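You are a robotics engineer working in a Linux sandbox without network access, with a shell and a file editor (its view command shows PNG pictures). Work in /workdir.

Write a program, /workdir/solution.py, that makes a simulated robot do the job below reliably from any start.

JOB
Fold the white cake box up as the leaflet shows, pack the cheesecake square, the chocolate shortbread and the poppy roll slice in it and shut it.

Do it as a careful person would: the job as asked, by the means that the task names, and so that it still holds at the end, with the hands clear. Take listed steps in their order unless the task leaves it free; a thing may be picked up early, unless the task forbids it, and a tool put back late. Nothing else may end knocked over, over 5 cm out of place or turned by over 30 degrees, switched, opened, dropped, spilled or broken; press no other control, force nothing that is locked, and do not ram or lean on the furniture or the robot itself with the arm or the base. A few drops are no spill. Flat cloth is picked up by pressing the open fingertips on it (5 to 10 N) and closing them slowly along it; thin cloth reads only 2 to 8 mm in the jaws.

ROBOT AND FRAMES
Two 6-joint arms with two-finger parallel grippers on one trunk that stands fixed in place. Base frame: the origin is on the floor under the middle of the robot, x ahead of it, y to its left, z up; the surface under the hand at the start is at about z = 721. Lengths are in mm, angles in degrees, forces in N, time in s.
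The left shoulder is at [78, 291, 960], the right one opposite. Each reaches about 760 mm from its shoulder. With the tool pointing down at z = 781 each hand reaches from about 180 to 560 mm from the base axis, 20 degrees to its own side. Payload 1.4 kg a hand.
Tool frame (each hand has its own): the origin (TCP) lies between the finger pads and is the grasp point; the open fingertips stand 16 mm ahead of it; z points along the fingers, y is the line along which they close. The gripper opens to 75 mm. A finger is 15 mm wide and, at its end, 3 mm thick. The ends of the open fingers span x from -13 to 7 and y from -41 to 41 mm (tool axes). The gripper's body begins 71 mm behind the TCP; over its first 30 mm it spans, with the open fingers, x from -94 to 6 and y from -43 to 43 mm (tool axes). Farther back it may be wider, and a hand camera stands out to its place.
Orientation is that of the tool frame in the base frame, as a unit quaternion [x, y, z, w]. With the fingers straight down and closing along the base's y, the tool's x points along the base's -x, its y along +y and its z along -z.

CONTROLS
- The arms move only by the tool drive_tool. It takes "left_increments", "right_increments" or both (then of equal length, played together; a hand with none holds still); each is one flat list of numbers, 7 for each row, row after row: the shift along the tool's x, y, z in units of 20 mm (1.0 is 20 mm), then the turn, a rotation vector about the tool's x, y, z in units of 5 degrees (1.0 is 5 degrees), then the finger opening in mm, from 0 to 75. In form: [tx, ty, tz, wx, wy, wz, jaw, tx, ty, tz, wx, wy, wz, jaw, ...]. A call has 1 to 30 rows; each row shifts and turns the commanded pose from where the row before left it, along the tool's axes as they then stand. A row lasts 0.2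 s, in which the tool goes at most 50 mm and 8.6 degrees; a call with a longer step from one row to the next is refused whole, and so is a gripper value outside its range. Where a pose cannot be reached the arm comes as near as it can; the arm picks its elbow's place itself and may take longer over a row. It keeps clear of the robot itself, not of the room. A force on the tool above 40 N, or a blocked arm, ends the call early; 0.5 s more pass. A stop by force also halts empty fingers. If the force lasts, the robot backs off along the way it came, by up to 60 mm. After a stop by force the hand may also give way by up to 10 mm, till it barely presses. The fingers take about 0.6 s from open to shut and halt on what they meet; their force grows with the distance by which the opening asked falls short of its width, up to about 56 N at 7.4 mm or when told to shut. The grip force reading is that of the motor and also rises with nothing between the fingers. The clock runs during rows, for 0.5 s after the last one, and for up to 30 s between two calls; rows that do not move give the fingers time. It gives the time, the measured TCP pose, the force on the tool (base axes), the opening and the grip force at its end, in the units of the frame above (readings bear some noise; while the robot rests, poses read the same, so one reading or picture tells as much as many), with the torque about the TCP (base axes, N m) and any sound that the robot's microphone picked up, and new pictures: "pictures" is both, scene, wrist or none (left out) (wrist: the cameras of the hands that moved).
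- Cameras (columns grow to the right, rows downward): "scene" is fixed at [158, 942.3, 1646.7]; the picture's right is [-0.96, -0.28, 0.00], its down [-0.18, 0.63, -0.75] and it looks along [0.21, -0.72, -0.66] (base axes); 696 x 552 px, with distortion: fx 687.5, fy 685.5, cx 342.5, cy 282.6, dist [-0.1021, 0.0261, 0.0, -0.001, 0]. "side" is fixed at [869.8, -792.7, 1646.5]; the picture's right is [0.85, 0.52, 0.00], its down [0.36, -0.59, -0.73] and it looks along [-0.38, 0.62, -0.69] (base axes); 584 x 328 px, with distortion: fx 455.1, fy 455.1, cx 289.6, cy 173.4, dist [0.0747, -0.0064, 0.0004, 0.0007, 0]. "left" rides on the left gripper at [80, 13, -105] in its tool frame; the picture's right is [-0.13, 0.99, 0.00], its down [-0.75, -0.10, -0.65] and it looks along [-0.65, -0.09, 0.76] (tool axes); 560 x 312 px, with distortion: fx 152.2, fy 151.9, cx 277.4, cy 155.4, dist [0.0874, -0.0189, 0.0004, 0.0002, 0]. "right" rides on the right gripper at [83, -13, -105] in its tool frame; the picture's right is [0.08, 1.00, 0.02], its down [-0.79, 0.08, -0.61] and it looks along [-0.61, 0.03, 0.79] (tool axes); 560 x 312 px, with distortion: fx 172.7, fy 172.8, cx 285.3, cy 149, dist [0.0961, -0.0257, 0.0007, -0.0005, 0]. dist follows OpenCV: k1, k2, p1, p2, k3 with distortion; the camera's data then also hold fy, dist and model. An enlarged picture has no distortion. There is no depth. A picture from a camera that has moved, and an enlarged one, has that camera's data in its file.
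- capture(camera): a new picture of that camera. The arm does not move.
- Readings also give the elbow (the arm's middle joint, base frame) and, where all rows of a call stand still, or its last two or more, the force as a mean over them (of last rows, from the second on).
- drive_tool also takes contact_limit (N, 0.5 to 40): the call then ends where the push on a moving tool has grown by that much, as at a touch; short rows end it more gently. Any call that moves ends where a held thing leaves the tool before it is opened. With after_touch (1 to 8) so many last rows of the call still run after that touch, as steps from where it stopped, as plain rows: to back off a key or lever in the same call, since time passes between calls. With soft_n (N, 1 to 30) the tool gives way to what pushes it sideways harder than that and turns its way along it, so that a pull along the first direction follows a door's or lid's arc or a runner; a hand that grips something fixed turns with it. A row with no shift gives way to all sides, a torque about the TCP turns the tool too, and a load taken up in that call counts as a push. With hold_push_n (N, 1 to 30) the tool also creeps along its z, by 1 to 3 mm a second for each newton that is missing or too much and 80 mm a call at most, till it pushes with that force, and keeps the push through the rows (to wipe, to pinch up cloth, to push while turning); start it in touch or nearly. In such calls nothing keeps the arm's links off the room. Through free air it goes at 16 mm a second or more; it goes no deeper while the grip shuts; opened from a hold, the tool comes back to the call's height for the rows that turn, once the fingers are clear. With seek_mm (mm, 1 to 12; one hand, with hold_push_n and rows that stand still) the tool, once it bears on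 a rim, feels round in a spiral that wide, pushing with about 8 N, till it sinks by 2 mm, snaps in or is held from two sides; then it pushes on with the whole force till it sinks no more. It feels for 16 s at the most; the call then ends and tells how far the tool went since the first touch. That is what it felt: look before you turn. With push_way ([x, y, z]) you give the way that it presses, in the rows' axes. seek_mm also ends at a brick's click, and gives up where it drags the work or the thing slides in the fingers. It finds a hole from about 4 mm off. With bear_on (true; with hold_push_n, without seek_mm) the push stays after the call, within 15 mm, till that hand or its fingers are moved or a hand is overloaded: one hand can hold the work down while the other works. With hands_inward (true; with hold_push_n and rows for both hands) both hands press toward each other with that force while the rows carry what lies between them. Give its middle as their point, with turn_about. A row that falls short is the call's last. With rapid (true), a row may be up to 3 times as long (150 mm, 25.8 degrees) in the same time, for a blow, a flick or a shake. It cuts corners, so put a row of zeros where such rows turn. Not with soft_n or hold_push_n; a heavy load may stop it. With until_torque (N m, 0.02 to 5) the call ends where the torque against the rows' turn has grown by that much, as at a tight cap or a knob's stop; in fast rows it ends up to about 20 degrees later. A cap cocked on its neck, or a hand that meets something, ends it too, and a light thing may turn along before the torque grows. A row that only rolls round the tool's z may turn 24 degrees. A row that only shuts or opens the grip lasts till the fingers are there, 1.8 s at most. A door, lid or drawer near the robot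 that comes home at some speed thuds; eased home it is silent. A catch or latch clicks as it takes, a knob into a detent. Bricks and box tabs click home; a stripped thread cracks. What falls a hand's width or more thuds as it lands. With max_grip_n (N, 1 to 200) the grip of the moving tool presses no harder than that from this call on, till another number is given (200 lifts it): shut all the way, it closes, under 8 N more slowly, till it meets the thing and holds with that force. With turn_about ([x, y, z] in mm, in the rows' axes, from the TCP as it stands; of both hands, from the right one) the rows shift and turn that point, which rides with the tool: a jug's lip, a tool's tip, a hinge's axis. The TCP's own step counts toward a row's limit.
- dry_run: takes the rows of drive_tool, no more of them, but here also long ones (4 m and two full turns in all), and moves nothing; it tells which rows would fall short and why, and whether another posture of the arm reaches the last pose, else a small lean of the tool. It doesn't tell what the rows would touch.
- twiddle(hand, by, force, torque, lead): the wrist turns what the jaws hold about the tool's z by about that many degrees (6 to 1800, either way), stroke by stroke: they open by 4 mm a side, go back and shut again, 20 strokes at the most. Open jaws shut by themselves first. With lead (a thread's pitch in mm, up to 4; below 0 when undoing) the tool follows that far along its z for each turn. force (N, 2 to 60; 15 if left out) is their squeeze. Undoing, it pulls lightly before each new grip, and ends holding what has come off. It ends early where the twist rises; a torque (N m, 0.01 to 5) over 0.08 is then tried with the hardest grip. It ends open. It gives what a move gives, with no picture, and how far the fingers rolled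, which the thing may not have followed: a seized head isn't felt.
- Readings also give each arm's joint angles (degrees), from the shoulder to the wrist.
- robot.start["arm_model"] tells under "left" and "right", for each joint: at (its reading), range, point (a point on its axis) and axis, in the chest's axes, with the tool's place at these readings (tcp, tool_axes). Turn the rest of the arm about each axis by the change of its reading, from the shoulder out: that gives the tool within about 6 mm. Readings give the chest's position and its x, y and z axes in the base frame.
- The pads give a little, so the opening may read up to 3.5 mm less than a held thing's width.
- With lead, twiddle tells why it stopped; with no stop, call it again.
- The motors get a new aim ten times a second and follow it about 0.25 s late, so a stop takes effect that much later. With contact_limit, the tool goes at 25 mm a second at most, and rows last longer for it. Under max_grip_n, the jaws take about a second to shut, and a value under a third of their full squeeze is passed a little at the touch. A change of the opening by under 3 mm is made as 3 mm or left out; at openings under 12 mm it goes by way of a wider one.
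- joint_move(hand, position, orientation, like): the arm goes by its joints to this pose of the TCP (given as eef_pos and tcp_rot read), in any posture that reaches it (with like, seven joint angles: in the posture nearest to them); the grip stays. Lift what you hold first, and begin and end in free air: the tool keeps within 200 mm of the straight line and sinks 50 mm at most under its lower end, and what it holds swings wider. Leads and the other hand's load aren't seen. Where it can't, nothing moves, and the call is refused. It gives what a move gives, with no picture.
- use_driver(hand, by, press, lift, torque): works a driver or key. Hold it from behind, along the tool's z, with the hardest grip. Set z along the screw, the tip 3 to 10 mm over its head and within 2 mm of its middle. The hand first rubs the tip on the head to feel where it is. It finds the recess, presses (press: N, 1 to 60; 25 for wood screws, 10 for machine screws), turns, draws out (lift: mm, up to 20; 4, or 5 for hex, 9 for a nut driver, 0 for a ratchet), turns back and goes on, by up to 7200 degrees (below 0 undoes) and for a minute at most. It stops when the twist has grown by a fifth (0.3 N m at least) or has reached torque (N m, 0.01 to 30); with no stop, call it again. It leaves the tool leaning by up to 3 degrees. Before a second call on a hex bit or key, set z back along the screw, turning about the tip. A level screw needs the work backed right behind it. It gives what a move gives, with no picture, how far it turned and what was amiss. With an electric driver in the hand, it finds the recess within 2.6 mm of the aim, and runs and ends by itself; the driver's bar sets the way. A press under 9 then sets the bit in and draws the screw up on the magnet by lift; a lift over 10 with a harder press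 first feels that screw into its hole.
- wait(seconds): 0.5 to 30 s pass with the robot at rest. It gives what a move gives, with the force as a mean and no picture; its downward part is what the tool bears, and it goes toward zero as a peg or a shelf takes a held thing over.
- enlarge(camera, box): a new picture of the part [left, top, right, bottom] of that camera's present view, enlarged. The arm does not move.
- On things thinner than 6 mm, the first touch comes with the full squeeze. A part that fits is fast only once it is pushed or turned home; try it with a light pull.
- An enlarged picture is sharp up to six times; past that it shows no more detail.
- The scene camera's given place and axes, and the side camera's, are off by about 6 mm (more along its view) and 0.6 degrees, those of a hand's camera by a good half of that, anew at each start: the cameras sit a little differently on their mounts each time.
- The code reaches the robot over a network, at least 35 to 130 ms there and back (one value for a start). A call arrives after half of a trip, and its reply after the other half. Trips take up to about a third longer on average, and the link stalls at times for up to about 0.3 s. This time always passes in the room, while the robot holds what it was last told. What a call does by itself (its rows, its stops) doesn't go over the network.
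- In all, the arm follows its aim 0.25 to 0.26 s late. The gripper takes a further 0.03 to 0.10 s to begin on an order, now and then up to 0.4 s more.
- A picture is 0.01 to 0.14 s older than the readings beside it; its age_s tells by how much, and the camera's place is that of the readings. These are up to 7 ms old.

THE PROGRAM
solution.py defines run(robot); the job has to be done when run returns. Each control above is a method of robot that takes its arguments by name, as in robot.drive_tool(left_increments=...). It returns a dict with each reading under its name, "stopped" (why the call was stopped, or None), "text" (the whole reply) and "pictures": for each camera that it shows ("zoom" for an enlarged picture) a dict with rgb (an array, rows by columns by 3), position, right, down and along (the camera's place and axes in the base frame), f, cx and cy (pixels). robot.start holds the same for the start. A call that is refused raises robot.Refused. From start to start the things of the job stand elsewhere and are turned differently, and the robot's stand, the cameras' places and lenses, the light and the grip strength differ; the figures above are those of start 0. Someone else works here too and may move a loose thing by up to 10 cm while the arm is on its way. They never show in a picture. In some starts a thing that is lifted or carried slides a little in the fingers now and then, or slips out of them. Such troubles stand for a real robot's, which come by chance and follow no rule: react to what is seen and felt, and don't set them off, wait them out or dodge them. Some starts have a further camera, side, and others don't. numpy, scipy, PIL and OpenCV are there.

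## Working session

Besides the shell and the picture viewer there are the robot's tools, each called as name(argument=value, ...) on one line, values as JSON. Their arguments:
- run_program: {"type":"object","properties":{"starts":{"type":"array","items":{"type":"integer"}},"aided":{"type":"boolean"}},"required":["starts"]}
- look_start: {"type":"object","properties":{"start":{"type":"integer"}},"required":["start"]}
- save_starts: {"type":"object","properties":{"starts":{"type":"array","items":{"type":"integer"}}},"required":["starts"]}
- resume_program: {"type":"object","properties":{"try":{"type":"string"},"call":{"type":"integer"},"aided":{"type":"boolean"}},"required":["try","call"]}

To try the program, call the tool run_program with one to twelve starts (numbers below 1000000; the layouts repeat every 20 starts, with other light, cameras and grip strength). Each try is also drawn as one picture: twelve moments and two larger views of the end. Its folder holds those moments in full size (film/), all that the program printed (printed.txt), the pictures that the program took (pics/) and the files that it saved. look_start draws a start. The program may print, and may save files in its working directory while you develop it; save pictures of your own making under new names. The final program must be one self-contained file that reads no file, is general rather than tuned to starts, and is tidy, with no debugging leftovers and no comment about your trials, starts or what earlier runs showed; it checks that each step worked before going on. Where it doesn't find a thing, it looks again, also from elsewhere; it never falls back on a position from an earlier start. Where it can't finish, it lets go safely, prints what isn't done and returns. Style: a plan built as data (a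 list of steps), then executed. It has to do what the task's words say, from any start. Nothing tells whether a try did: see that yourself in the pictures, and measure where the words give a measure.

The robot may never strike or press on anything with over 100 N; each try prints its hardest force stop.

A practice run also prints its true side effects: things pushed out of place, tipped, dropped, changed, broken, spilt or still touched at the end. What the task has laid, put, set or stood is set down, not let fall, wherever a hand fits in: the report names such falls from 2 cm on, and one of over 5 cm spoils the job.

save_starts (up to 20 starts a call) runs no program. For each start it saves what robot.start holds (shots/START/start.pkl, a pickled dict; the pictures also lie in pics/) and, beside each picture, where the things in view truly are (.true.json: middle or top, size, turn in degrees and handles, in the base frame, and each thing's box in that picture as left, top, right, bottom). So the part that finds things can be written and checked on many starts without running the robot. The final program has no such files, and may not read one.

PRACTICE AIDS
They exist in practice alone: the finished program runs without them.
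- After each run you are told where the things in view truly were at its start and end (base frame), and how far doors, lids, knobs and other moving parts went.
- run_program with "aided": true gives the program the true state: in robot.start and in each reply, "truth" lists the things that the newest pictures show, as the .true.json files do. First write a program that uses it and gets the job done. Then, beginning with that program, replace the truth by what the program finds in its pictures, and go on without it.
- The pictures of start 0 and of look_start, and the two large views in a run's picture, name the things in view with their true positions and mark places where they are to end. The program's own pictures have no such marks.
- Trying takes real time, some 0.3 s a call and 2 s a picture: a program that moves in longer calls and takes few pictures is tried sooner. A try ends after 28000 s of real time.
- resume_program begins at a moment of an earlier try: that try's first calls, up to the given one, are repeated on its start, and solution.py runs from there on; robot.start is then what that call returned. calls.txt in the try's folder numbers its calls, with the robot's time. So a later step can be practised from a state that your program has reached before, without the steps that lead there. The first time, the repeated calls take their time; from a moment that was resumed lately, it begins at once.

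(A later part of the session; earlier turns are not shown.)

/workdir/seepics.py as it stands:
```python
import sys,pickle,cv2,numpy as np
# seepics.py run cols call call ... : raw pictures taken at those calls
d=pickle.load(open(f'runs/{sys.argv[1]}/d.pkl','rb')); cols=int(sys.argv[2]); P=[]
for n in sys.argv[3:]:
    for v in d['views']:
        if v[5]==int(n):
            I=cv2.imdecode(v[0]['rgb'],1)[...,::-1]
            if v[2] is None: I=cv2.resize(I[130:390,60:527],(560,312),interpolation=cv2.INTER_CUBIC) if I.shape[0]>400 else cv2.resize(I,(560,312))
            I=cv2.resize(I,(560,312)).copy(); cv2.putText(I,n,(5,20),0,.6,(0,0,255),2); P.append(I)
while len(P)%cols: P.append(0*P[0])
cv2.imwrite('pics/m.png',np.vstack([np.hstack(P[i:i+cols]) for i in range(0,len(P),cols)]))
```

```bash
cd /workdir && cat src/54_room.py; python3 seepics.py 088_start242 3 1 2 3 4 5 6 7 8 9 10 11 12 13 14 15
```

```text
# ---------------------------------------------------------------- the table and the pastries

TALL = 290.                                         # taken for the height of what can't be seen past
NEXT_TABLE = 55.                                    # and of what adjoins the table's ends
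PASTRIES = {"cheesecake square": 4, "chocolate shortbread": 4, "poppy roll slice": 20}     # corners; the paler first

Pastry = namedtuple("Pastry", "foot yaw width height corners tilt", defaults=[0.])


def footprint(points):
    """The cells of the map under a cloud of points."""
    marks = np.zeros(GROUND.shape[:2], np.uint8)
    marks[cells(points)] = 1
    return cv2.morphologyEx(marks, cv2.MORPH_CLOSE, np.ones((5, 5))) > 0


def votes(views, z):
    """For each cell at some height: how many views see table, white and baked things there."""
    return sum(view.kinds(GROUND + z * Z) * 1 for view in views)


def chart_room(views, table, covered):
    """For each cell: how far it lies from the table's near edge, and how high things may stand on it.

    Whatever stands on a cell is lower than any ray that passes over it and ends on the table,
    unless it is the flank of something tall, which may overhang."""
    blue, white, baked = votes(views, table)
    framed = sum(view.project(GROUND + table * Z)[1] * 1 for view in views)
    bare = np.uint8(blue >= np.maximum(np.clip((white + baked) / 2, 1, 3), framed / 5))
    bare = cv2.morphologyEx(bare, cv2.MORPH_OPEN, disc(2))
    patches = cv2.connectedComponents(cv2.morphologyEx(bare | covered, cv2.MORPH_CLOSE, disc(2)))[1]
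    clear = patches == np.median(patches[covered])
    seen = clear & (bare > 0)
    front = GROUND[seen.argmax(0), np.arange(seen.shape[1])][seen.any(0)]
    front = front[~covered[cells(front - 16 * X)]]
    floor = (white + baked)[cells(front - 16 * X)] > 1
    pairs = np.random.default_rng(0).choice(front, (300, 2))
    origin, inward = max(((a, unit(np.cross(b - a, Z))) for a, b in pairs if b[1] > a[1]),
                         key=lambda line: (np.abs((front - line[0]) @ line[1]) < 5) @ (floor + .1))
    depth, along = (GROUND - origin) @ inward, GROUND @ np.cross(Z, inward)
    ends = np.percentile(along[seen & (np.abs(depth - 90) < 80)], (.3, 99.7))
    beyond = np.maximum(along - ends[1], ends[0] - along)
    heights = np.full(bare.shape, TALL, np.float32)
    for height in (110, 80, 55, 35, 20, 10):
        heights[votes(views, table + height)[0] >= 2] = height
    under_arms = (from_shelf(GROUND + SHELF[0][2] * Z) < 70) & (white + baked < 4)
    heights[clear | under_arms | (depth < 12)] = 0
    heights[(beyond > -20) & (heights > NEXT_TABLE)] = NEXT_TABLE
    heights = cv2.medianBlur(cv2.morphologyEx(heights, cv2.MORPH_OPEN, disc(2)), 5)
    sideways = cv2.line(0 * disc(45), *np.int32(np.rint(45 + np.outer((45, -45), inward[:2] * (1, -1)))).tolist(), 1)
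    overhung = cv2.dilate(cv2.morphologyEx(np.uint8(heights == TALL), cv2.MORPH_OPEN, disc(8)), sideways)
    heights[(overhung > 0) & (heights > 0)] = TALL
    return depth, np.where((beyond > 8) & ~covered, np.clip(beyond - 50, NEXT_TABLE, TALL), heights)


def attitude(pastry):
    return rot(Z, pastry.yaw) @ rot(X, pastry.tilt)


def upended(pastry):
    return abs(pastry.tilt) > 20


def sided(pastry):
    """Whether it matters from which side a pastry is taken."""
    return pastry.corners == 4 or upended(pastry)


def prism(pastry):
    angles = (np.arange(pastry.corners) + .5) * 360 / pastry.corners
    ring = np.c_[cosd(angles), sind(angles), 0 * angles] * pastry.width / 2 / cosd(180 / pastry.corners)
    points = np.r_[ring - pastry.height / 2 * Z, ring + pastry.height / 2 * Z] @ attitude(pastry).T
    return pastry.foot + points - points[:, 2].min() * Z


def fit_pastry(views, box, guess, spread):
    """Fit place, turn, width, height and tilt to the outline; gives the share of it that then fits."""
    def shaped(x):
        return Pastry(guess.foot + [*x[:2], 0], *(guess[1:4] + x[2:5]), guess.corners, guess.tilt + x[5])

    x, spread = np.zeros(6), vec(*spread, 12 if upended(guess) else .01)
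    for reach in (10, 7, 5, 3, 2):
        corners, rows, misses, count = prism(shaped(x)), [np.zeros((0, 6))], [[]], 0
        moves = np.stack([prism(shaped(x + step)) - corners for step in np.eye(6)], -1)
        for view in views:
            pixels, seen = view.project(corners)
            if not seen.all():
                continue
            hull = cv2.convexHull(np.float32(pixels), returnPoints=False)[:, 0]
            sides = pixels[np.roll(hull, -1)] - pixels[hull]
            lengths = np.linalg.norm(sides, axis=1)
            at = np.interp((np.arange(48) + .5) / 48 * lengths.sum(), np.r_[0, lengths.cumsum()], np.arange(len(hull) + 1))
            side, share = at.astype(int), (at % 1)[:, None]
            mix = np.eye(len(corners))[hull[side]] * (1 - share) + np.eye(len(corners))[np.roll(hull, -1)[side]] * share
            normals = sides[side, ::-1] * [1, -1] / lengths[side, None]
            light, tone = view.profiles(mix @ pixels, normals, reach)
            tone = np.clip(tone, 1, 3.5)
            fall, rise = tone[:, :-4] - tone[:, 4:], light[:, 4:] - light[:, :-4]
            plain = (light[:, 4:] > -1.3) & ~box.hides(view.T[:3, 3], mix @ corners + 2 * Z)[:, None]
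            offsets, found = best_steps(fall * (1 + np.clip(4 * rise, 0, 1)) * plain, reach, .5)
            rows.append(np.einsum("ni,nc,cij->nj", view.leverage(mix @ corners, normals), mix, moves)[found])
            misses.append(offsets[found] - .5)
            count += (found | plain[:, -1]).sum()
        J, miss, scale = np.vstack(rows), np.hstack(misses), max(1, reach / 2.5)
        weight = (scale + miss ** 2 / scale) ** -2
        x += np.linalg.solve(J.T @ (J * weight[:, None]) + np.diag(spread ** -2), J.T @ (weight * miss) - x / spread ** 2)
    return shaped(x), (np.abs(miss) < 1.2).sum() / max(count, 30)


def presence(views, box, pastry):
    """How many views show a pastry at its place, less those that show the place empty.

    A sheen takes most of the colour out of a glaze, but leaves it darker and warmer than card."""
    points, total = pastry.foot + np.mgrid[-10:11:10, -10:11:10, 13:14].reshape(3, -1).T, 0.
    for view in views:
        samples, seen = view.read(points)
        light, tone = samples[seen & ~box.hides(view.T[:3, 3], points)].T
        baked = tone > np.where(light < -.6, 1.42, 2)
        total += (baked.sum() - (~baked & (light > -.7)).sum()) / len(points)
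    return total


def find_pastries(views, box, where, names):
    """Those of some pastries that lie on certain cells of the map."""
    points = GROUND[where] + (box.T[2, 3] + 11) * Z
    blue, white, baked = sum(view.kinds(points) * (1 - box.hides(view.T[:3, 3], points)) for view in views)
    evidence = np.zeros(where.shape, np.float32)
    evidence[where] = baked > 1.5 * (blue + white)
    evidence, found = cv2.filter2D(evidence, -1, np.float32(disc(6) / disc(6).sum())), []
    lies = [(0, 20, 0), (0, 4, 0), (30, 4, 0), (60, 4, 0)]
    if len(names) == 1:
        lies += product(range(0, 360, 40), [PASTRIES[names[0]]], [75])
    while evidence.max() > (.35 if len(names) == 1 else .55) and len(found) < 12:
        foot = GROUND.reshape(-1, 3)[cv2.blur(evidence, (3, 3)).argmax()] + box.T[2, 3] * Z
        evidence[around(foot) < 46] = 0
        near = sorted((view for view in views if view.kinds(foot[None] + 12 * Z)[2]),
                      key=lambda view: np.linalg.norm(view.T[:3, 3] - foot))[:8]
        pastry, share = max((fit_pastry(near, box, Pastry(foot, yaw, 51., 21., corners, tilt), (15, 15, 25, 3, 2))
                             for yaw, corners, tilt in lies), key=lambda f: f[1] - .08 * upended(f[0]))
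        top = pastry.foot + pastry.height * Z + np.mgrid[-15:16:6, -15:16:6, :1].reshape(3, -1).T
        if share > (.65 if len(near) > 4 else .55) and where[cells(pastry.foot)]:
            found.append((share, np.median([view.read(top)[0][:, 0] for view in near]), pastry))
    distinct = []
    for _, light, pastry in sorted(found, key=lambda f: -f[0]):
        if all(np.linalg.norm(pastry.foot - other.foot) > 40 for _, other in distinct):
            distinct.append((light, pastry))
    named = {}
    for corners in set(PASTRIES.values()):
        alike = [name for name in PASTRIES if name in names and PASTRIES[name] == corners]
        shaped = [f for f in distinct if f[1].corners == corners][:len(alike)]
        named.update(zip(alike, (pastry for _, pastry in sorted(shaped, key=lambda f: -f[0]))))
    return named
```

View /workdir/pics/m.png

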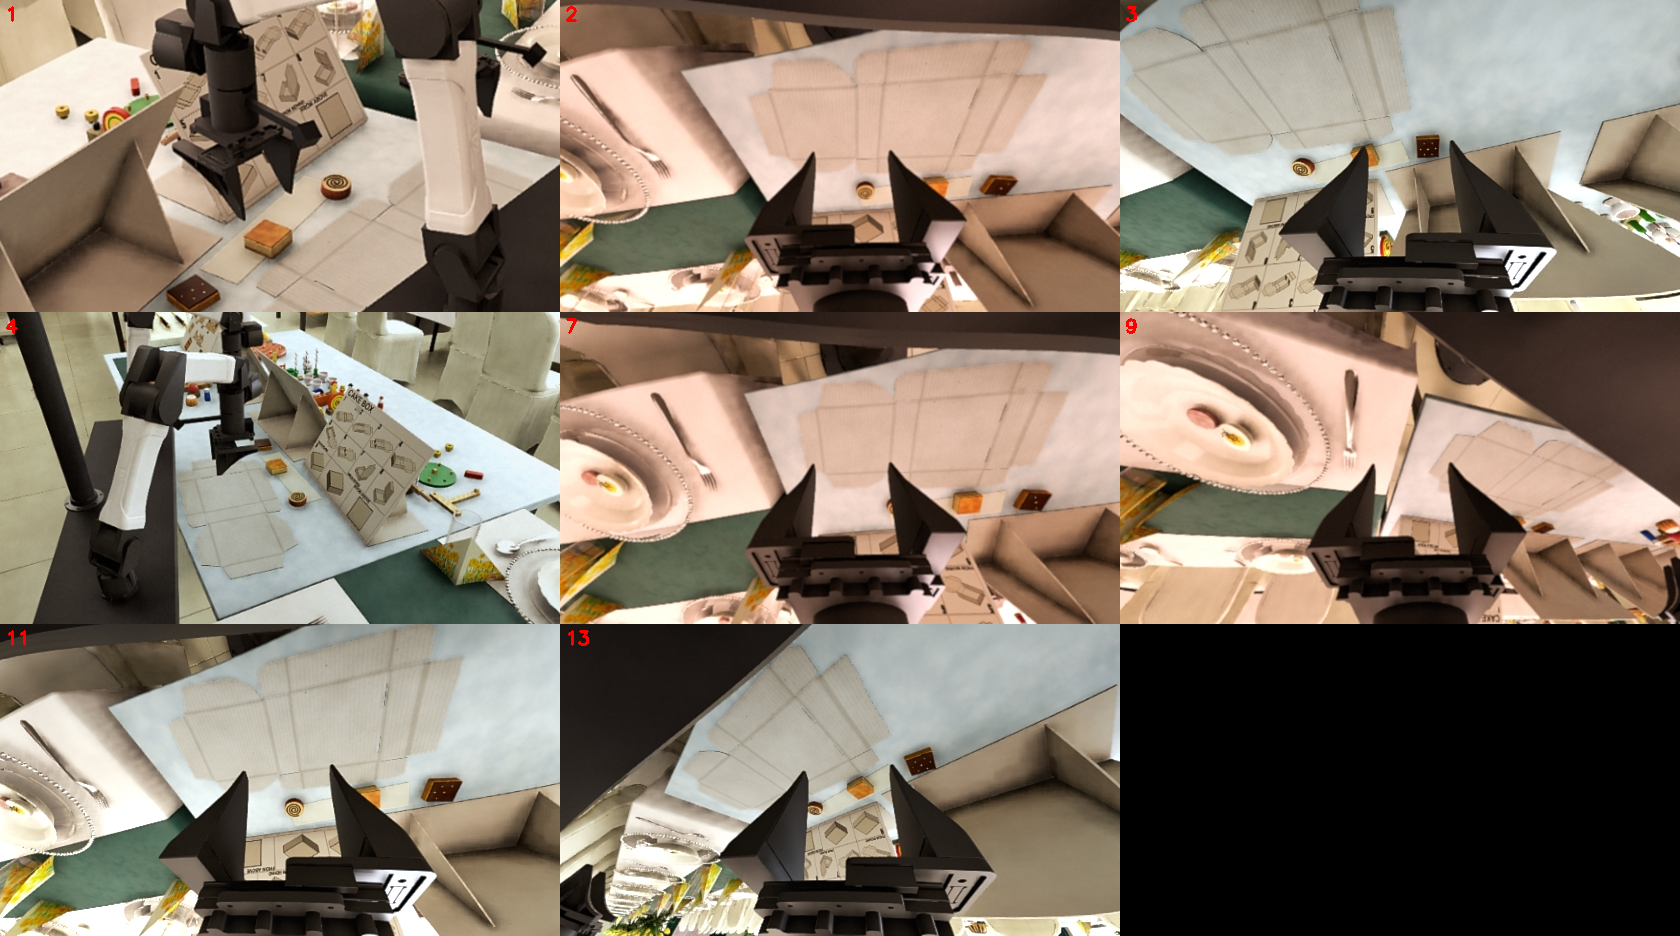

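```bash
cd /workdir && wc -l src/* && ls
```

```text
   126 src/10_geom.py
   186 src/20_arm.py
   147 src/30_box.py
    50 src/35_room.py
   216 src/40_rig.py
   130 src/50_view.py
   151 src/52_eyes.py
   154 src/54_room.py
   196 src/56_look.py
   246 src/58_hands.py
   385 src/60_fold.py
   209 src/65_pack.py
    92 src/70_plan.py
  2288 total
__pycache__
cal1.py
cal2.py
ck
d.pkl
e.py
ed.py
ev.py
exp
fing.py
fm.py
fp.py
grips.py
ident.py
ident2.py
last
latch.py
lg
log.txt
mall.py
mk
mkck.py
mkck2.py
mkck3.py
mkfinal
mock.py
mont.py
mos.py
off.py
old
pics
probe.pkl
rec.pkl
runs
seepics.py
sheen.py
shots
solution.py
src
st.py
st2.py
start0
summ.py
sv.py
sv2.py
t.py
t1.py
t10.py
t11.py
t12.py
t13.py
t14.py
t15.py
t16.py
t17.py
t2.py
t3.py
t4.py
t5.py
t6.py
t7.py
t8.py
t9.py
topmap.py
tr.py
```

```bash
cd /workdir && cat src/50_view.py src/52_eyes.py
```

```text
# ---------------------------------------------------------------- pictures

WIDEST = 3.2                                        # squared tangent up to which the lens model holds
GLARE = np.log(240 + 8)                             # brightness from which a picture is burnt out

Match = namedtuple("Match", "panel points normals rim offsets found")


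def best_steps(strength, reach, least):
    """Where along each profile (half pixels apart) the likeliest step is, and if there is one."""
    offsets = (np.arange(strength.shape[1]) - (strength.shape[1] - 1) / 2) / 2
    peak = (strength >= np.roll(strength, 1, 1)) & (strength >= np.roll(strength, -1, 1)) & (strength > least)
    merit = (peak * np.minimum(strength, 3 * least) * np.exp(-(offsets / reach) ** 2))[:, 1:-1]
    i, j = np.arange(len(merit)), merit.argmax(1) + 1
    a, b, c = strength[i, j - 1], strength[i, j], strength[i, j + 1]
    return offsets[j] + (a - c) / np.minimum(a - 2 * b + c, -1e-3) / 4, merit.max(1) > 0


class View:
    """A picture and the place that it was taken from.

    Its layers are brightness and tone. Tone is red against blue: 0 on the table, 1 on white
    card, and far more on anything baked."""

    def __init__(self, picture, room, arm=None, palette=None):
        self.rgb = np.asarray(picture["rgb"])
        self.f, self.c = vec(picture["f"], picture.get("fy", picture["f"])), vec(picture["cx"], picture["cy"])
        self.lens = np.array(picture.get("dist", np.zeros(5)), float)
        axes = np.array([picture["right"], picture["down"], picture["along"]]).T
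        self.T = self.given = pose(picture["position"], Rotation.from_matrix(axes).as_matrix())
        self.room, self.arm = room, arm
        if arm:
            self.posture = arm.q, arm.way, arm.push
            self.mount = inv(arm.fk(arm.q)) @ self.given
            self.T = self.place(arm.errors)
        logs = np.log(cv2.GaussianBlur(self.rgb.astype(np.float32), (0, 0), .7) + 8)
        light, warmth = logs.mean(2), logs[..., 0] - logs[..., 2]
        white, cool, warm = self.palette = self.gauge(light, warmth) if palette is None else palette
        self.layers = np.float32(np.dstack([light - white, (warmth - cool) / (warm - cool)]))

    def gauge(self, light, warmth):
        """The brightness of white, and the warmth of table and card where the two meet."""
        self.layers = np.dstack([light, *(f(warmth, disc(3)) for f in (cv2.erode, cv2.dilate)),
                                 cv2.erode(light, disc(3))])
        samples, seen = self.read(GROUND[30:160:2, 50:-50:2] + self.room.table * Z)
        bright, cool, warm, darkest = samples[seen].T if seen.any() else self.layers.reshape(-1, 4).T
        white = np.percentile(bright, 75)
        rim = (darkest > white - .7) & (warm - cool > .12) & (warm - cool < .7)
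        return white, *((np.median(cool[rim]), np.median(warm[rim])) if rim.sum() > 8 else (-.2, .1))

    def place(self, errors):
        q, way, push = self.posture
        return self.arm.fk(q + self.arm.bend(q, way, errors, push)) @ twist(errors[6:12], self.mount[:3, 3]) @ self.mount

    def sway(self):
        """The camera's shift and turn for a unit of each of the arm's errors."""
        here = inv(self.place(self.arm.errors))
        moves = [self.place(self.arm.errors + step) @ here for step in .01 * np.eye(len(Arm.PRIOR))]
        return np.array([np.r_[T[:3, 3], rotvec(T[:3, :3])] for T in moves]).T / .01

    def project(self, points):
        """Pixels, and whether they are in the picture."""
        p = (points - self.T[:3, 3]) @ self.T[:3, :3]
        x, y = np.moveaxis(p[..., :2] / np.maximum(p[..., 2:], 1), -1, 0)
        r = np.minimum(x * x + y * y, WIDEST)
        k1, k2, p1, p2 = self.lens[:4]
        grow = 1 + r * (k1 + k2 * r) + 2 * (p1 * y + p2 * x)
        pixels = np.stack([x * grow + p2 * r, y * grow + p1 * r], -1) * self.f + self.c
        size = np.array(self.rgb.shape[1::-1])
        return pixels, (p[..., 2] > 15) & (r < WIDEST) & (np.abs(pixels - size / 2) < size / 2 - 3).all(-1)

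    def sample(self, pixels):
        return np.stack([map_coordinates(layer, np.moveaxis(pixels, -1, 0), order=1, mode="nearest")
                         for layer in self.layers.T], -1)

    def read(self, points):
        pixels, seen = self.project(points)
        return self.sample(pixels), seen

    def kinds(self, points):
        """Whether table, something white or something baked is seen in line with some points."""
        samples, seen = self.read(points)
        light, tone = np.moveaxis(samples, -1, 0)
        lit = seen & (light > -1.1) & (light < GLARE - self.palette[0])
        return np.array([lit & (tone > -.7) & (tone < .45), lit & (tone > .55) & (tone < 2), seen & (tone > 2)])

    def profiles(self, pixels, normals, reach):
        steps = np.arange(-reach - 1, reach + 1.1, .5)
        return np.moveaxis(self.sample(pixels[:, None] + steps[:, None] * normals[:, None]), -1, 0)

    def leverage(self, points, normals):
        """Pixels along the normals for each millimetre that the points shift."""
        moved = self.project(points[:, None] + np.r_[np.zeros((1, 3)), np.eye(3) / 10])[0]
        return 10 * np.einsum("nij,nj->ni", moved[:, 1:] - moved[:, :1], normals)

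    def match(self, box, reach, names=NAMES):
        """The box's edge points that are in sight, and how far off they are found in the picture."""
        eye = self.T[:3, 3]
        folds = np.array([box.folds[name] for name in NAMES])
        use = np.isin(EDGES.panel, [NAMES.index(n) for n in names]) & (EDGES.cut | (folds[EDGES.panel] > 40))
        panel, point, out, cut = (column[use] for column in EDGES)
        frames = np.array([box.frame(name) for name in NAMES])[panel]
        points = np.einsum("nij,nj->ni", frames[:, :3, :3], point) + frames[:, :3, 3]
        out, face = np.einsum("nij,nj->ni", frames[:, :3, :3], out), frames[:, :3, 2]
        across = np.cross(points - eye, np.cross(face, out))
        across /= np.linalg.norm(across, axis=1)[:, None]
        slant = (across * out).sum(1)
        across *= np.sign(slant)[:, None]
        points = points + CARD / 2 * np.where(cut[:, None], np.sign((across * face).sum(1))[:, None] * face, across)
        pixels, seen = self.project(points)
        along = self.project(points + np.cross(face, out))[0] - pixels
        normals = along[:, ::-1] * [1, -1] / (np.linalg.norm(along, axis=1)[:, None] + 1e-9)
        normals *= np.sign(((self.project(points + across)[0] - pixels) * normals).sum(1))[:, None]
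        inside, outside = (box.sight(eye, points + side * across) for side in (-3, 4))
        inside[panel, np.arange(len(panel))] = np.nan
        seen &= ~(inside > 6).any(0) & ~(outside > -8).any(0)
        behind = eye + (points - eye) * (eye[2] - self.room.table) / np.maximum(eye[2] - points[:, 2:], 1)
        rim = np.isnan(outside).all(0) & (self.room.depth[cells(behind)] > 0)
        light, tone = self.profiles(pixels, normals, reach)
        seen &= light[:, light.shape[1] // 2 - 4:][:, :9].max(1) > -1.1
        darker, tone = np.minimum(light[:, :-4], light[:, 4:]), np.clip(tone, -.3, 1.3)
        fall = (tone[:, :-4] - tone[:, 4:]) * (darker > -1.3)
        rise = (light[:, 4:] - light[:, :-4]) * (darker > -1.7)
        shaded = face[:, 2:] * np.sign(((eye - points) * face).sum(1))[:, None] < .7
        strength = np.where(rim[:, None], fall + 1.5 * shaded * rise, 3 * np.abs(rise) * (reach < 5))
        offsets, found = best_steps(strength, reach, .2)
        seen &= found | (light.mean(1) < GLARE - self.palette[0])
        return Match(*(column[seen] for column in (panel, points, normals, rim, offsets, found)))


# ---------------------------------------------------------------- finding the box

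def search(views, box, turns, reach):
    """The shift and turn of the box that best cover what is white and leave the table bare."""
    half = int(380 / CELL)
    cloud, centre = box.cloud(), box.T[:3, 3]
    layer = np.rint((cloud[:, 2] - centre[2]) / 17)
    maps = {}
    for k in np.unique(layer[layer < 5]):
        table, white, _ = sum(view.kinds(GROUND + (centre[2] + 17 * k) * Z) * 1. for view in views)
        maps[k] = np.float32((white / 2 - table) / np.maximum(1, table + white))
    found = []
    for angle in turns:
        spots, score = np.rint((cloud - centre) @ rot(Z, angle).T / CELL).astype(int)[:, :2] + half, 0
        for k, evidence in maps.items():
            shape = np.zeros((2 * half + 1,) * 2, np.float32)
            shape[tuple(spots[layer == k].T)] = 1
            shape = cv2.morphologyEx(shape, cv2.MORPH_CLOSE, np.ones((5, 5)))
            if k == 0:
                shape = 2 * shape - cv2.erode(shape, disc(6)) - cv2.dilate(shape, disc(5))
            score = score + cv2.filter2D(evidence, -1, shape, borderType=cv2.BORDER_CONSTANT)
        score = np.where(around(centre) < reach, score, -np.inf)
        found.append((score.max(), angle, GROUND.reshape(-1, 3)[score.argmax()]))
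    _, angle, spot = max(found, key=lambda f: f[0])
    return box.moved(pose(spot + centre[2] * Z, rot(Z, angle) @ box.T[:3, :3]))


def looseness(view, box, surveying):
    """By how many millimetres and degrees a camera may be off; a hand is trusted most near the box."""
    if surveying:
        return np.repeat([.6, .1] if view.arm else [15, 1.5], 3)
    distance = np.linalg.norm(box.cloud() - view.T[:3, 3], axis=1).min() if view.arm else 0
    return np.repeat([.7, .12], 3) * np.clip((distance / 170) ** 2, 1, 5)


def fit(views, box, doubts, reaches, arms=(), panels=NAMES):
    """Fit the box's place and the doubtful folds to its edges; with arms, their errors too.

    Gives the box and how sure it is: the standard errors of x, y, z, turn and those folds."""
    names, n = list(doubts), len(Arm.PRIOR)
    own = 5 + len(names)
    first = own + n * len(arms)
    spread = np.r_[30, 30, 10 if arms else .01, 8, list(doubts.values()), .5, np.tile(Arm.SPREAD, len(arms)),
                   np.ravel([looseness(view, box, bool(arms)) for view in views])]
    x = np.zeros(len(spread))
    x[own:first] = np.ravel([arm.errors - Arm.PRIOR for arm in arms])
    sways = [view.sway() if view.arm in arms else None for view in views]

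    def adopt():
        for i, arm in enumerate(arms):
            arm.errors = Arm.PRIOR + x[own + n * i:][:n]
        for view, jitter in zip(views, x[first:].reshape(-1, 6)):
            T = view.place(view.arm.errors) if view.arm else view.given
            view.T = twist(jitter, T[:3, 3]) @ T
        return Box(pose(box.T[:3, 3] + x[:3], rot(Z, x[3]) @ box.T[:3, :3]), {
            **box.folds, **{name: box.folds[name] + dx for name, dx in zip(names, x[4:])}})

    def turning(point, axis):
        return np.radians(np.r_[np.cross(point, axis), axis])

    for reach in reaches:
        shape, rows, misses = adopt(), [], []
        hinges = [turning(shape.at(name, *PANELS[name].hinge), shape.frame(name)[:3, :3] @ PANELS[name].axis)
                  for name in names]
        moves = np.array([*np.eye(6)[:3], turning(shape.T[:3, 3], Z), *hinges]).T
        for k, view in enumerate(views):
            found = view.match(shape, reach, panels)
            panel, points, normals, rim, offsets, _ = (column[found.found] for column in found)
            pull = view.leverage(points, normals)
            pull = np.c_[pull, np.cross(points, pull)]
            J = np.zeros((len(pull), len(x)))
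            J[:, :own - 1], J[:, own - 1] = pull @ moves, rim
            for i, name in enumerate(names):
                J[:, 4 + i] *= np.isin(panel, [NAMES.index(member) for member in family(name)])
            if view.arm in arms:
                J[:, own + n * arms.index(view.arm):][:, :n] = -pull @ sways[k]
            J[:, first + 6 * k:][:, :6] = -pull @ np.array(
                [*np.eye(6)[:3], *(turning(view.T[:3, 3], axis) for axis in np.eye(3))]).T
            rows.append(J)
            misses.append(offsets - x[own - 1] * rim)
        J, miss, step, scale = np.vstack(rows), np.hstack(misses), np.zeros(len(x)), max(.8, reach / 3.5)
        for _ in range(4):
            weight = (scale + (miss - J @ step) ** 2 / scale) ** -2
            H = J.T @ (J * weight[:, None]) + np.diag(spread ** -2)
            step = np.linalg.solve(H, J.T @ (weight * miss) - x / spread ** 2)
        x += step
    return adopt(), np.sqrt(np.diag(np.linalg.inv(H)))[:own - 1]


def support(views, box, names=NAMES):
    """The share of the edge points in sight that are found where the box has them, and their number."""
    good = np.hstack([m.found & (np.abs(m.offsets) < 1.3) for m in (view.match(box, 2, names) for view in views)])
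    return good.sum() / max(1, len(good)), good.sum()


def credit(views, box, names=NAMES, reach=2):
    """Edge points found near where the box has them, less half of those that are missed."""
    return sum((1.5 * m.found * np.exp(-(1.5 * m.offsets / reach) ** 2) - .5).sum()
               for m in (view.match(box, reach, names) for view in views))


def amended(views, box):
    """The box with its bent lid, wings and flap turned, if they are plainly not where it has them."""
    for name in family("lid"):
        if box.folds[name] > 55 and credit(views, box, family(name)) < 0:
            turned = max((box.folded({name: box.folds[name] + by}) for by in range(-45, 31, 3)),
                         key=lambda shape: credit(views, shape, family(name)))
            if credit(views, turned, family(name)) > 8 and support(views, turned, family(name))[0] > .6:
                box = turned
    return box


def track(views, last, expected):
    """The box in some pictures, from how it was last seen and the folds that it should have got since."""
    doubts = {name: 8. if name in expected else .7 for name in NAMES[1:] if last.folds[name] != LATCHED.get(name)}
    expected = {name: angle for name, angle in expected.items() if name in doubts}
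    steady = [name for name in NAMES if not any(name in family(other) for other in expected)]

    def scanned(box):
        for name, likeliest in expected.items():
            low, high = np.clip(np.sort([last.folds[name], likeliest]) + [-25, 25], -12, 116)
            box = max((box.folded({name: angle}) for angle in np.arange(low, high + 1, 4)), key=lambda shape: (
                credit(views, shape, family(name), 3) - abs(shape.folds[name] - likeliest) ** .5))
        return box

    def fits(box):
        box = fit(views, box, {}, (14, 9, 6, 4, 3), panels=steady)[0]
        seeds = [scanned(box)] + [fit(views, shape, dict.fromkeys(expected, 8.), (14, 9, 6))[0]
                                  for shape in (box, last.moved(box.T)) if expected]
        for seed in seeds:
            shape = fit(views, seed, doubts, (4, 3, 2, 2))[0]
            yield credit(views, shape), support(views, shape)[0], shape

    best = max(fits(last.folded(expected)), key=by_merit)
    if best[1] < .7:
        best = max(best, *fits(search(views, last.folded(expected), range(-40, 41, 4), 170)), key=by_merit)
    return fit(views, amended(views, best[2]), {}, (4, 2))[0]


def find_blank(views, arms, table):
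    """The flat blank, whichever way round it fits better, while the arms' errors are unknown."""
    def fitted(guess):
        for arm in arms:
            arm.errors = Arm.PRIOR
        return fit(views, guess, {}, (24, 18, 12, 8, 5, 3, 2), arms)[0]

    first = search(views, Box(pose([350, 0, table + CARD / 2])), range(-90, 90, 4), 600)
    second = search(views, first, range(168, 193, 4), 300)
    return fitted(max(first, second, key=lambda guess: support(views, fitted(guess))[1]))
```

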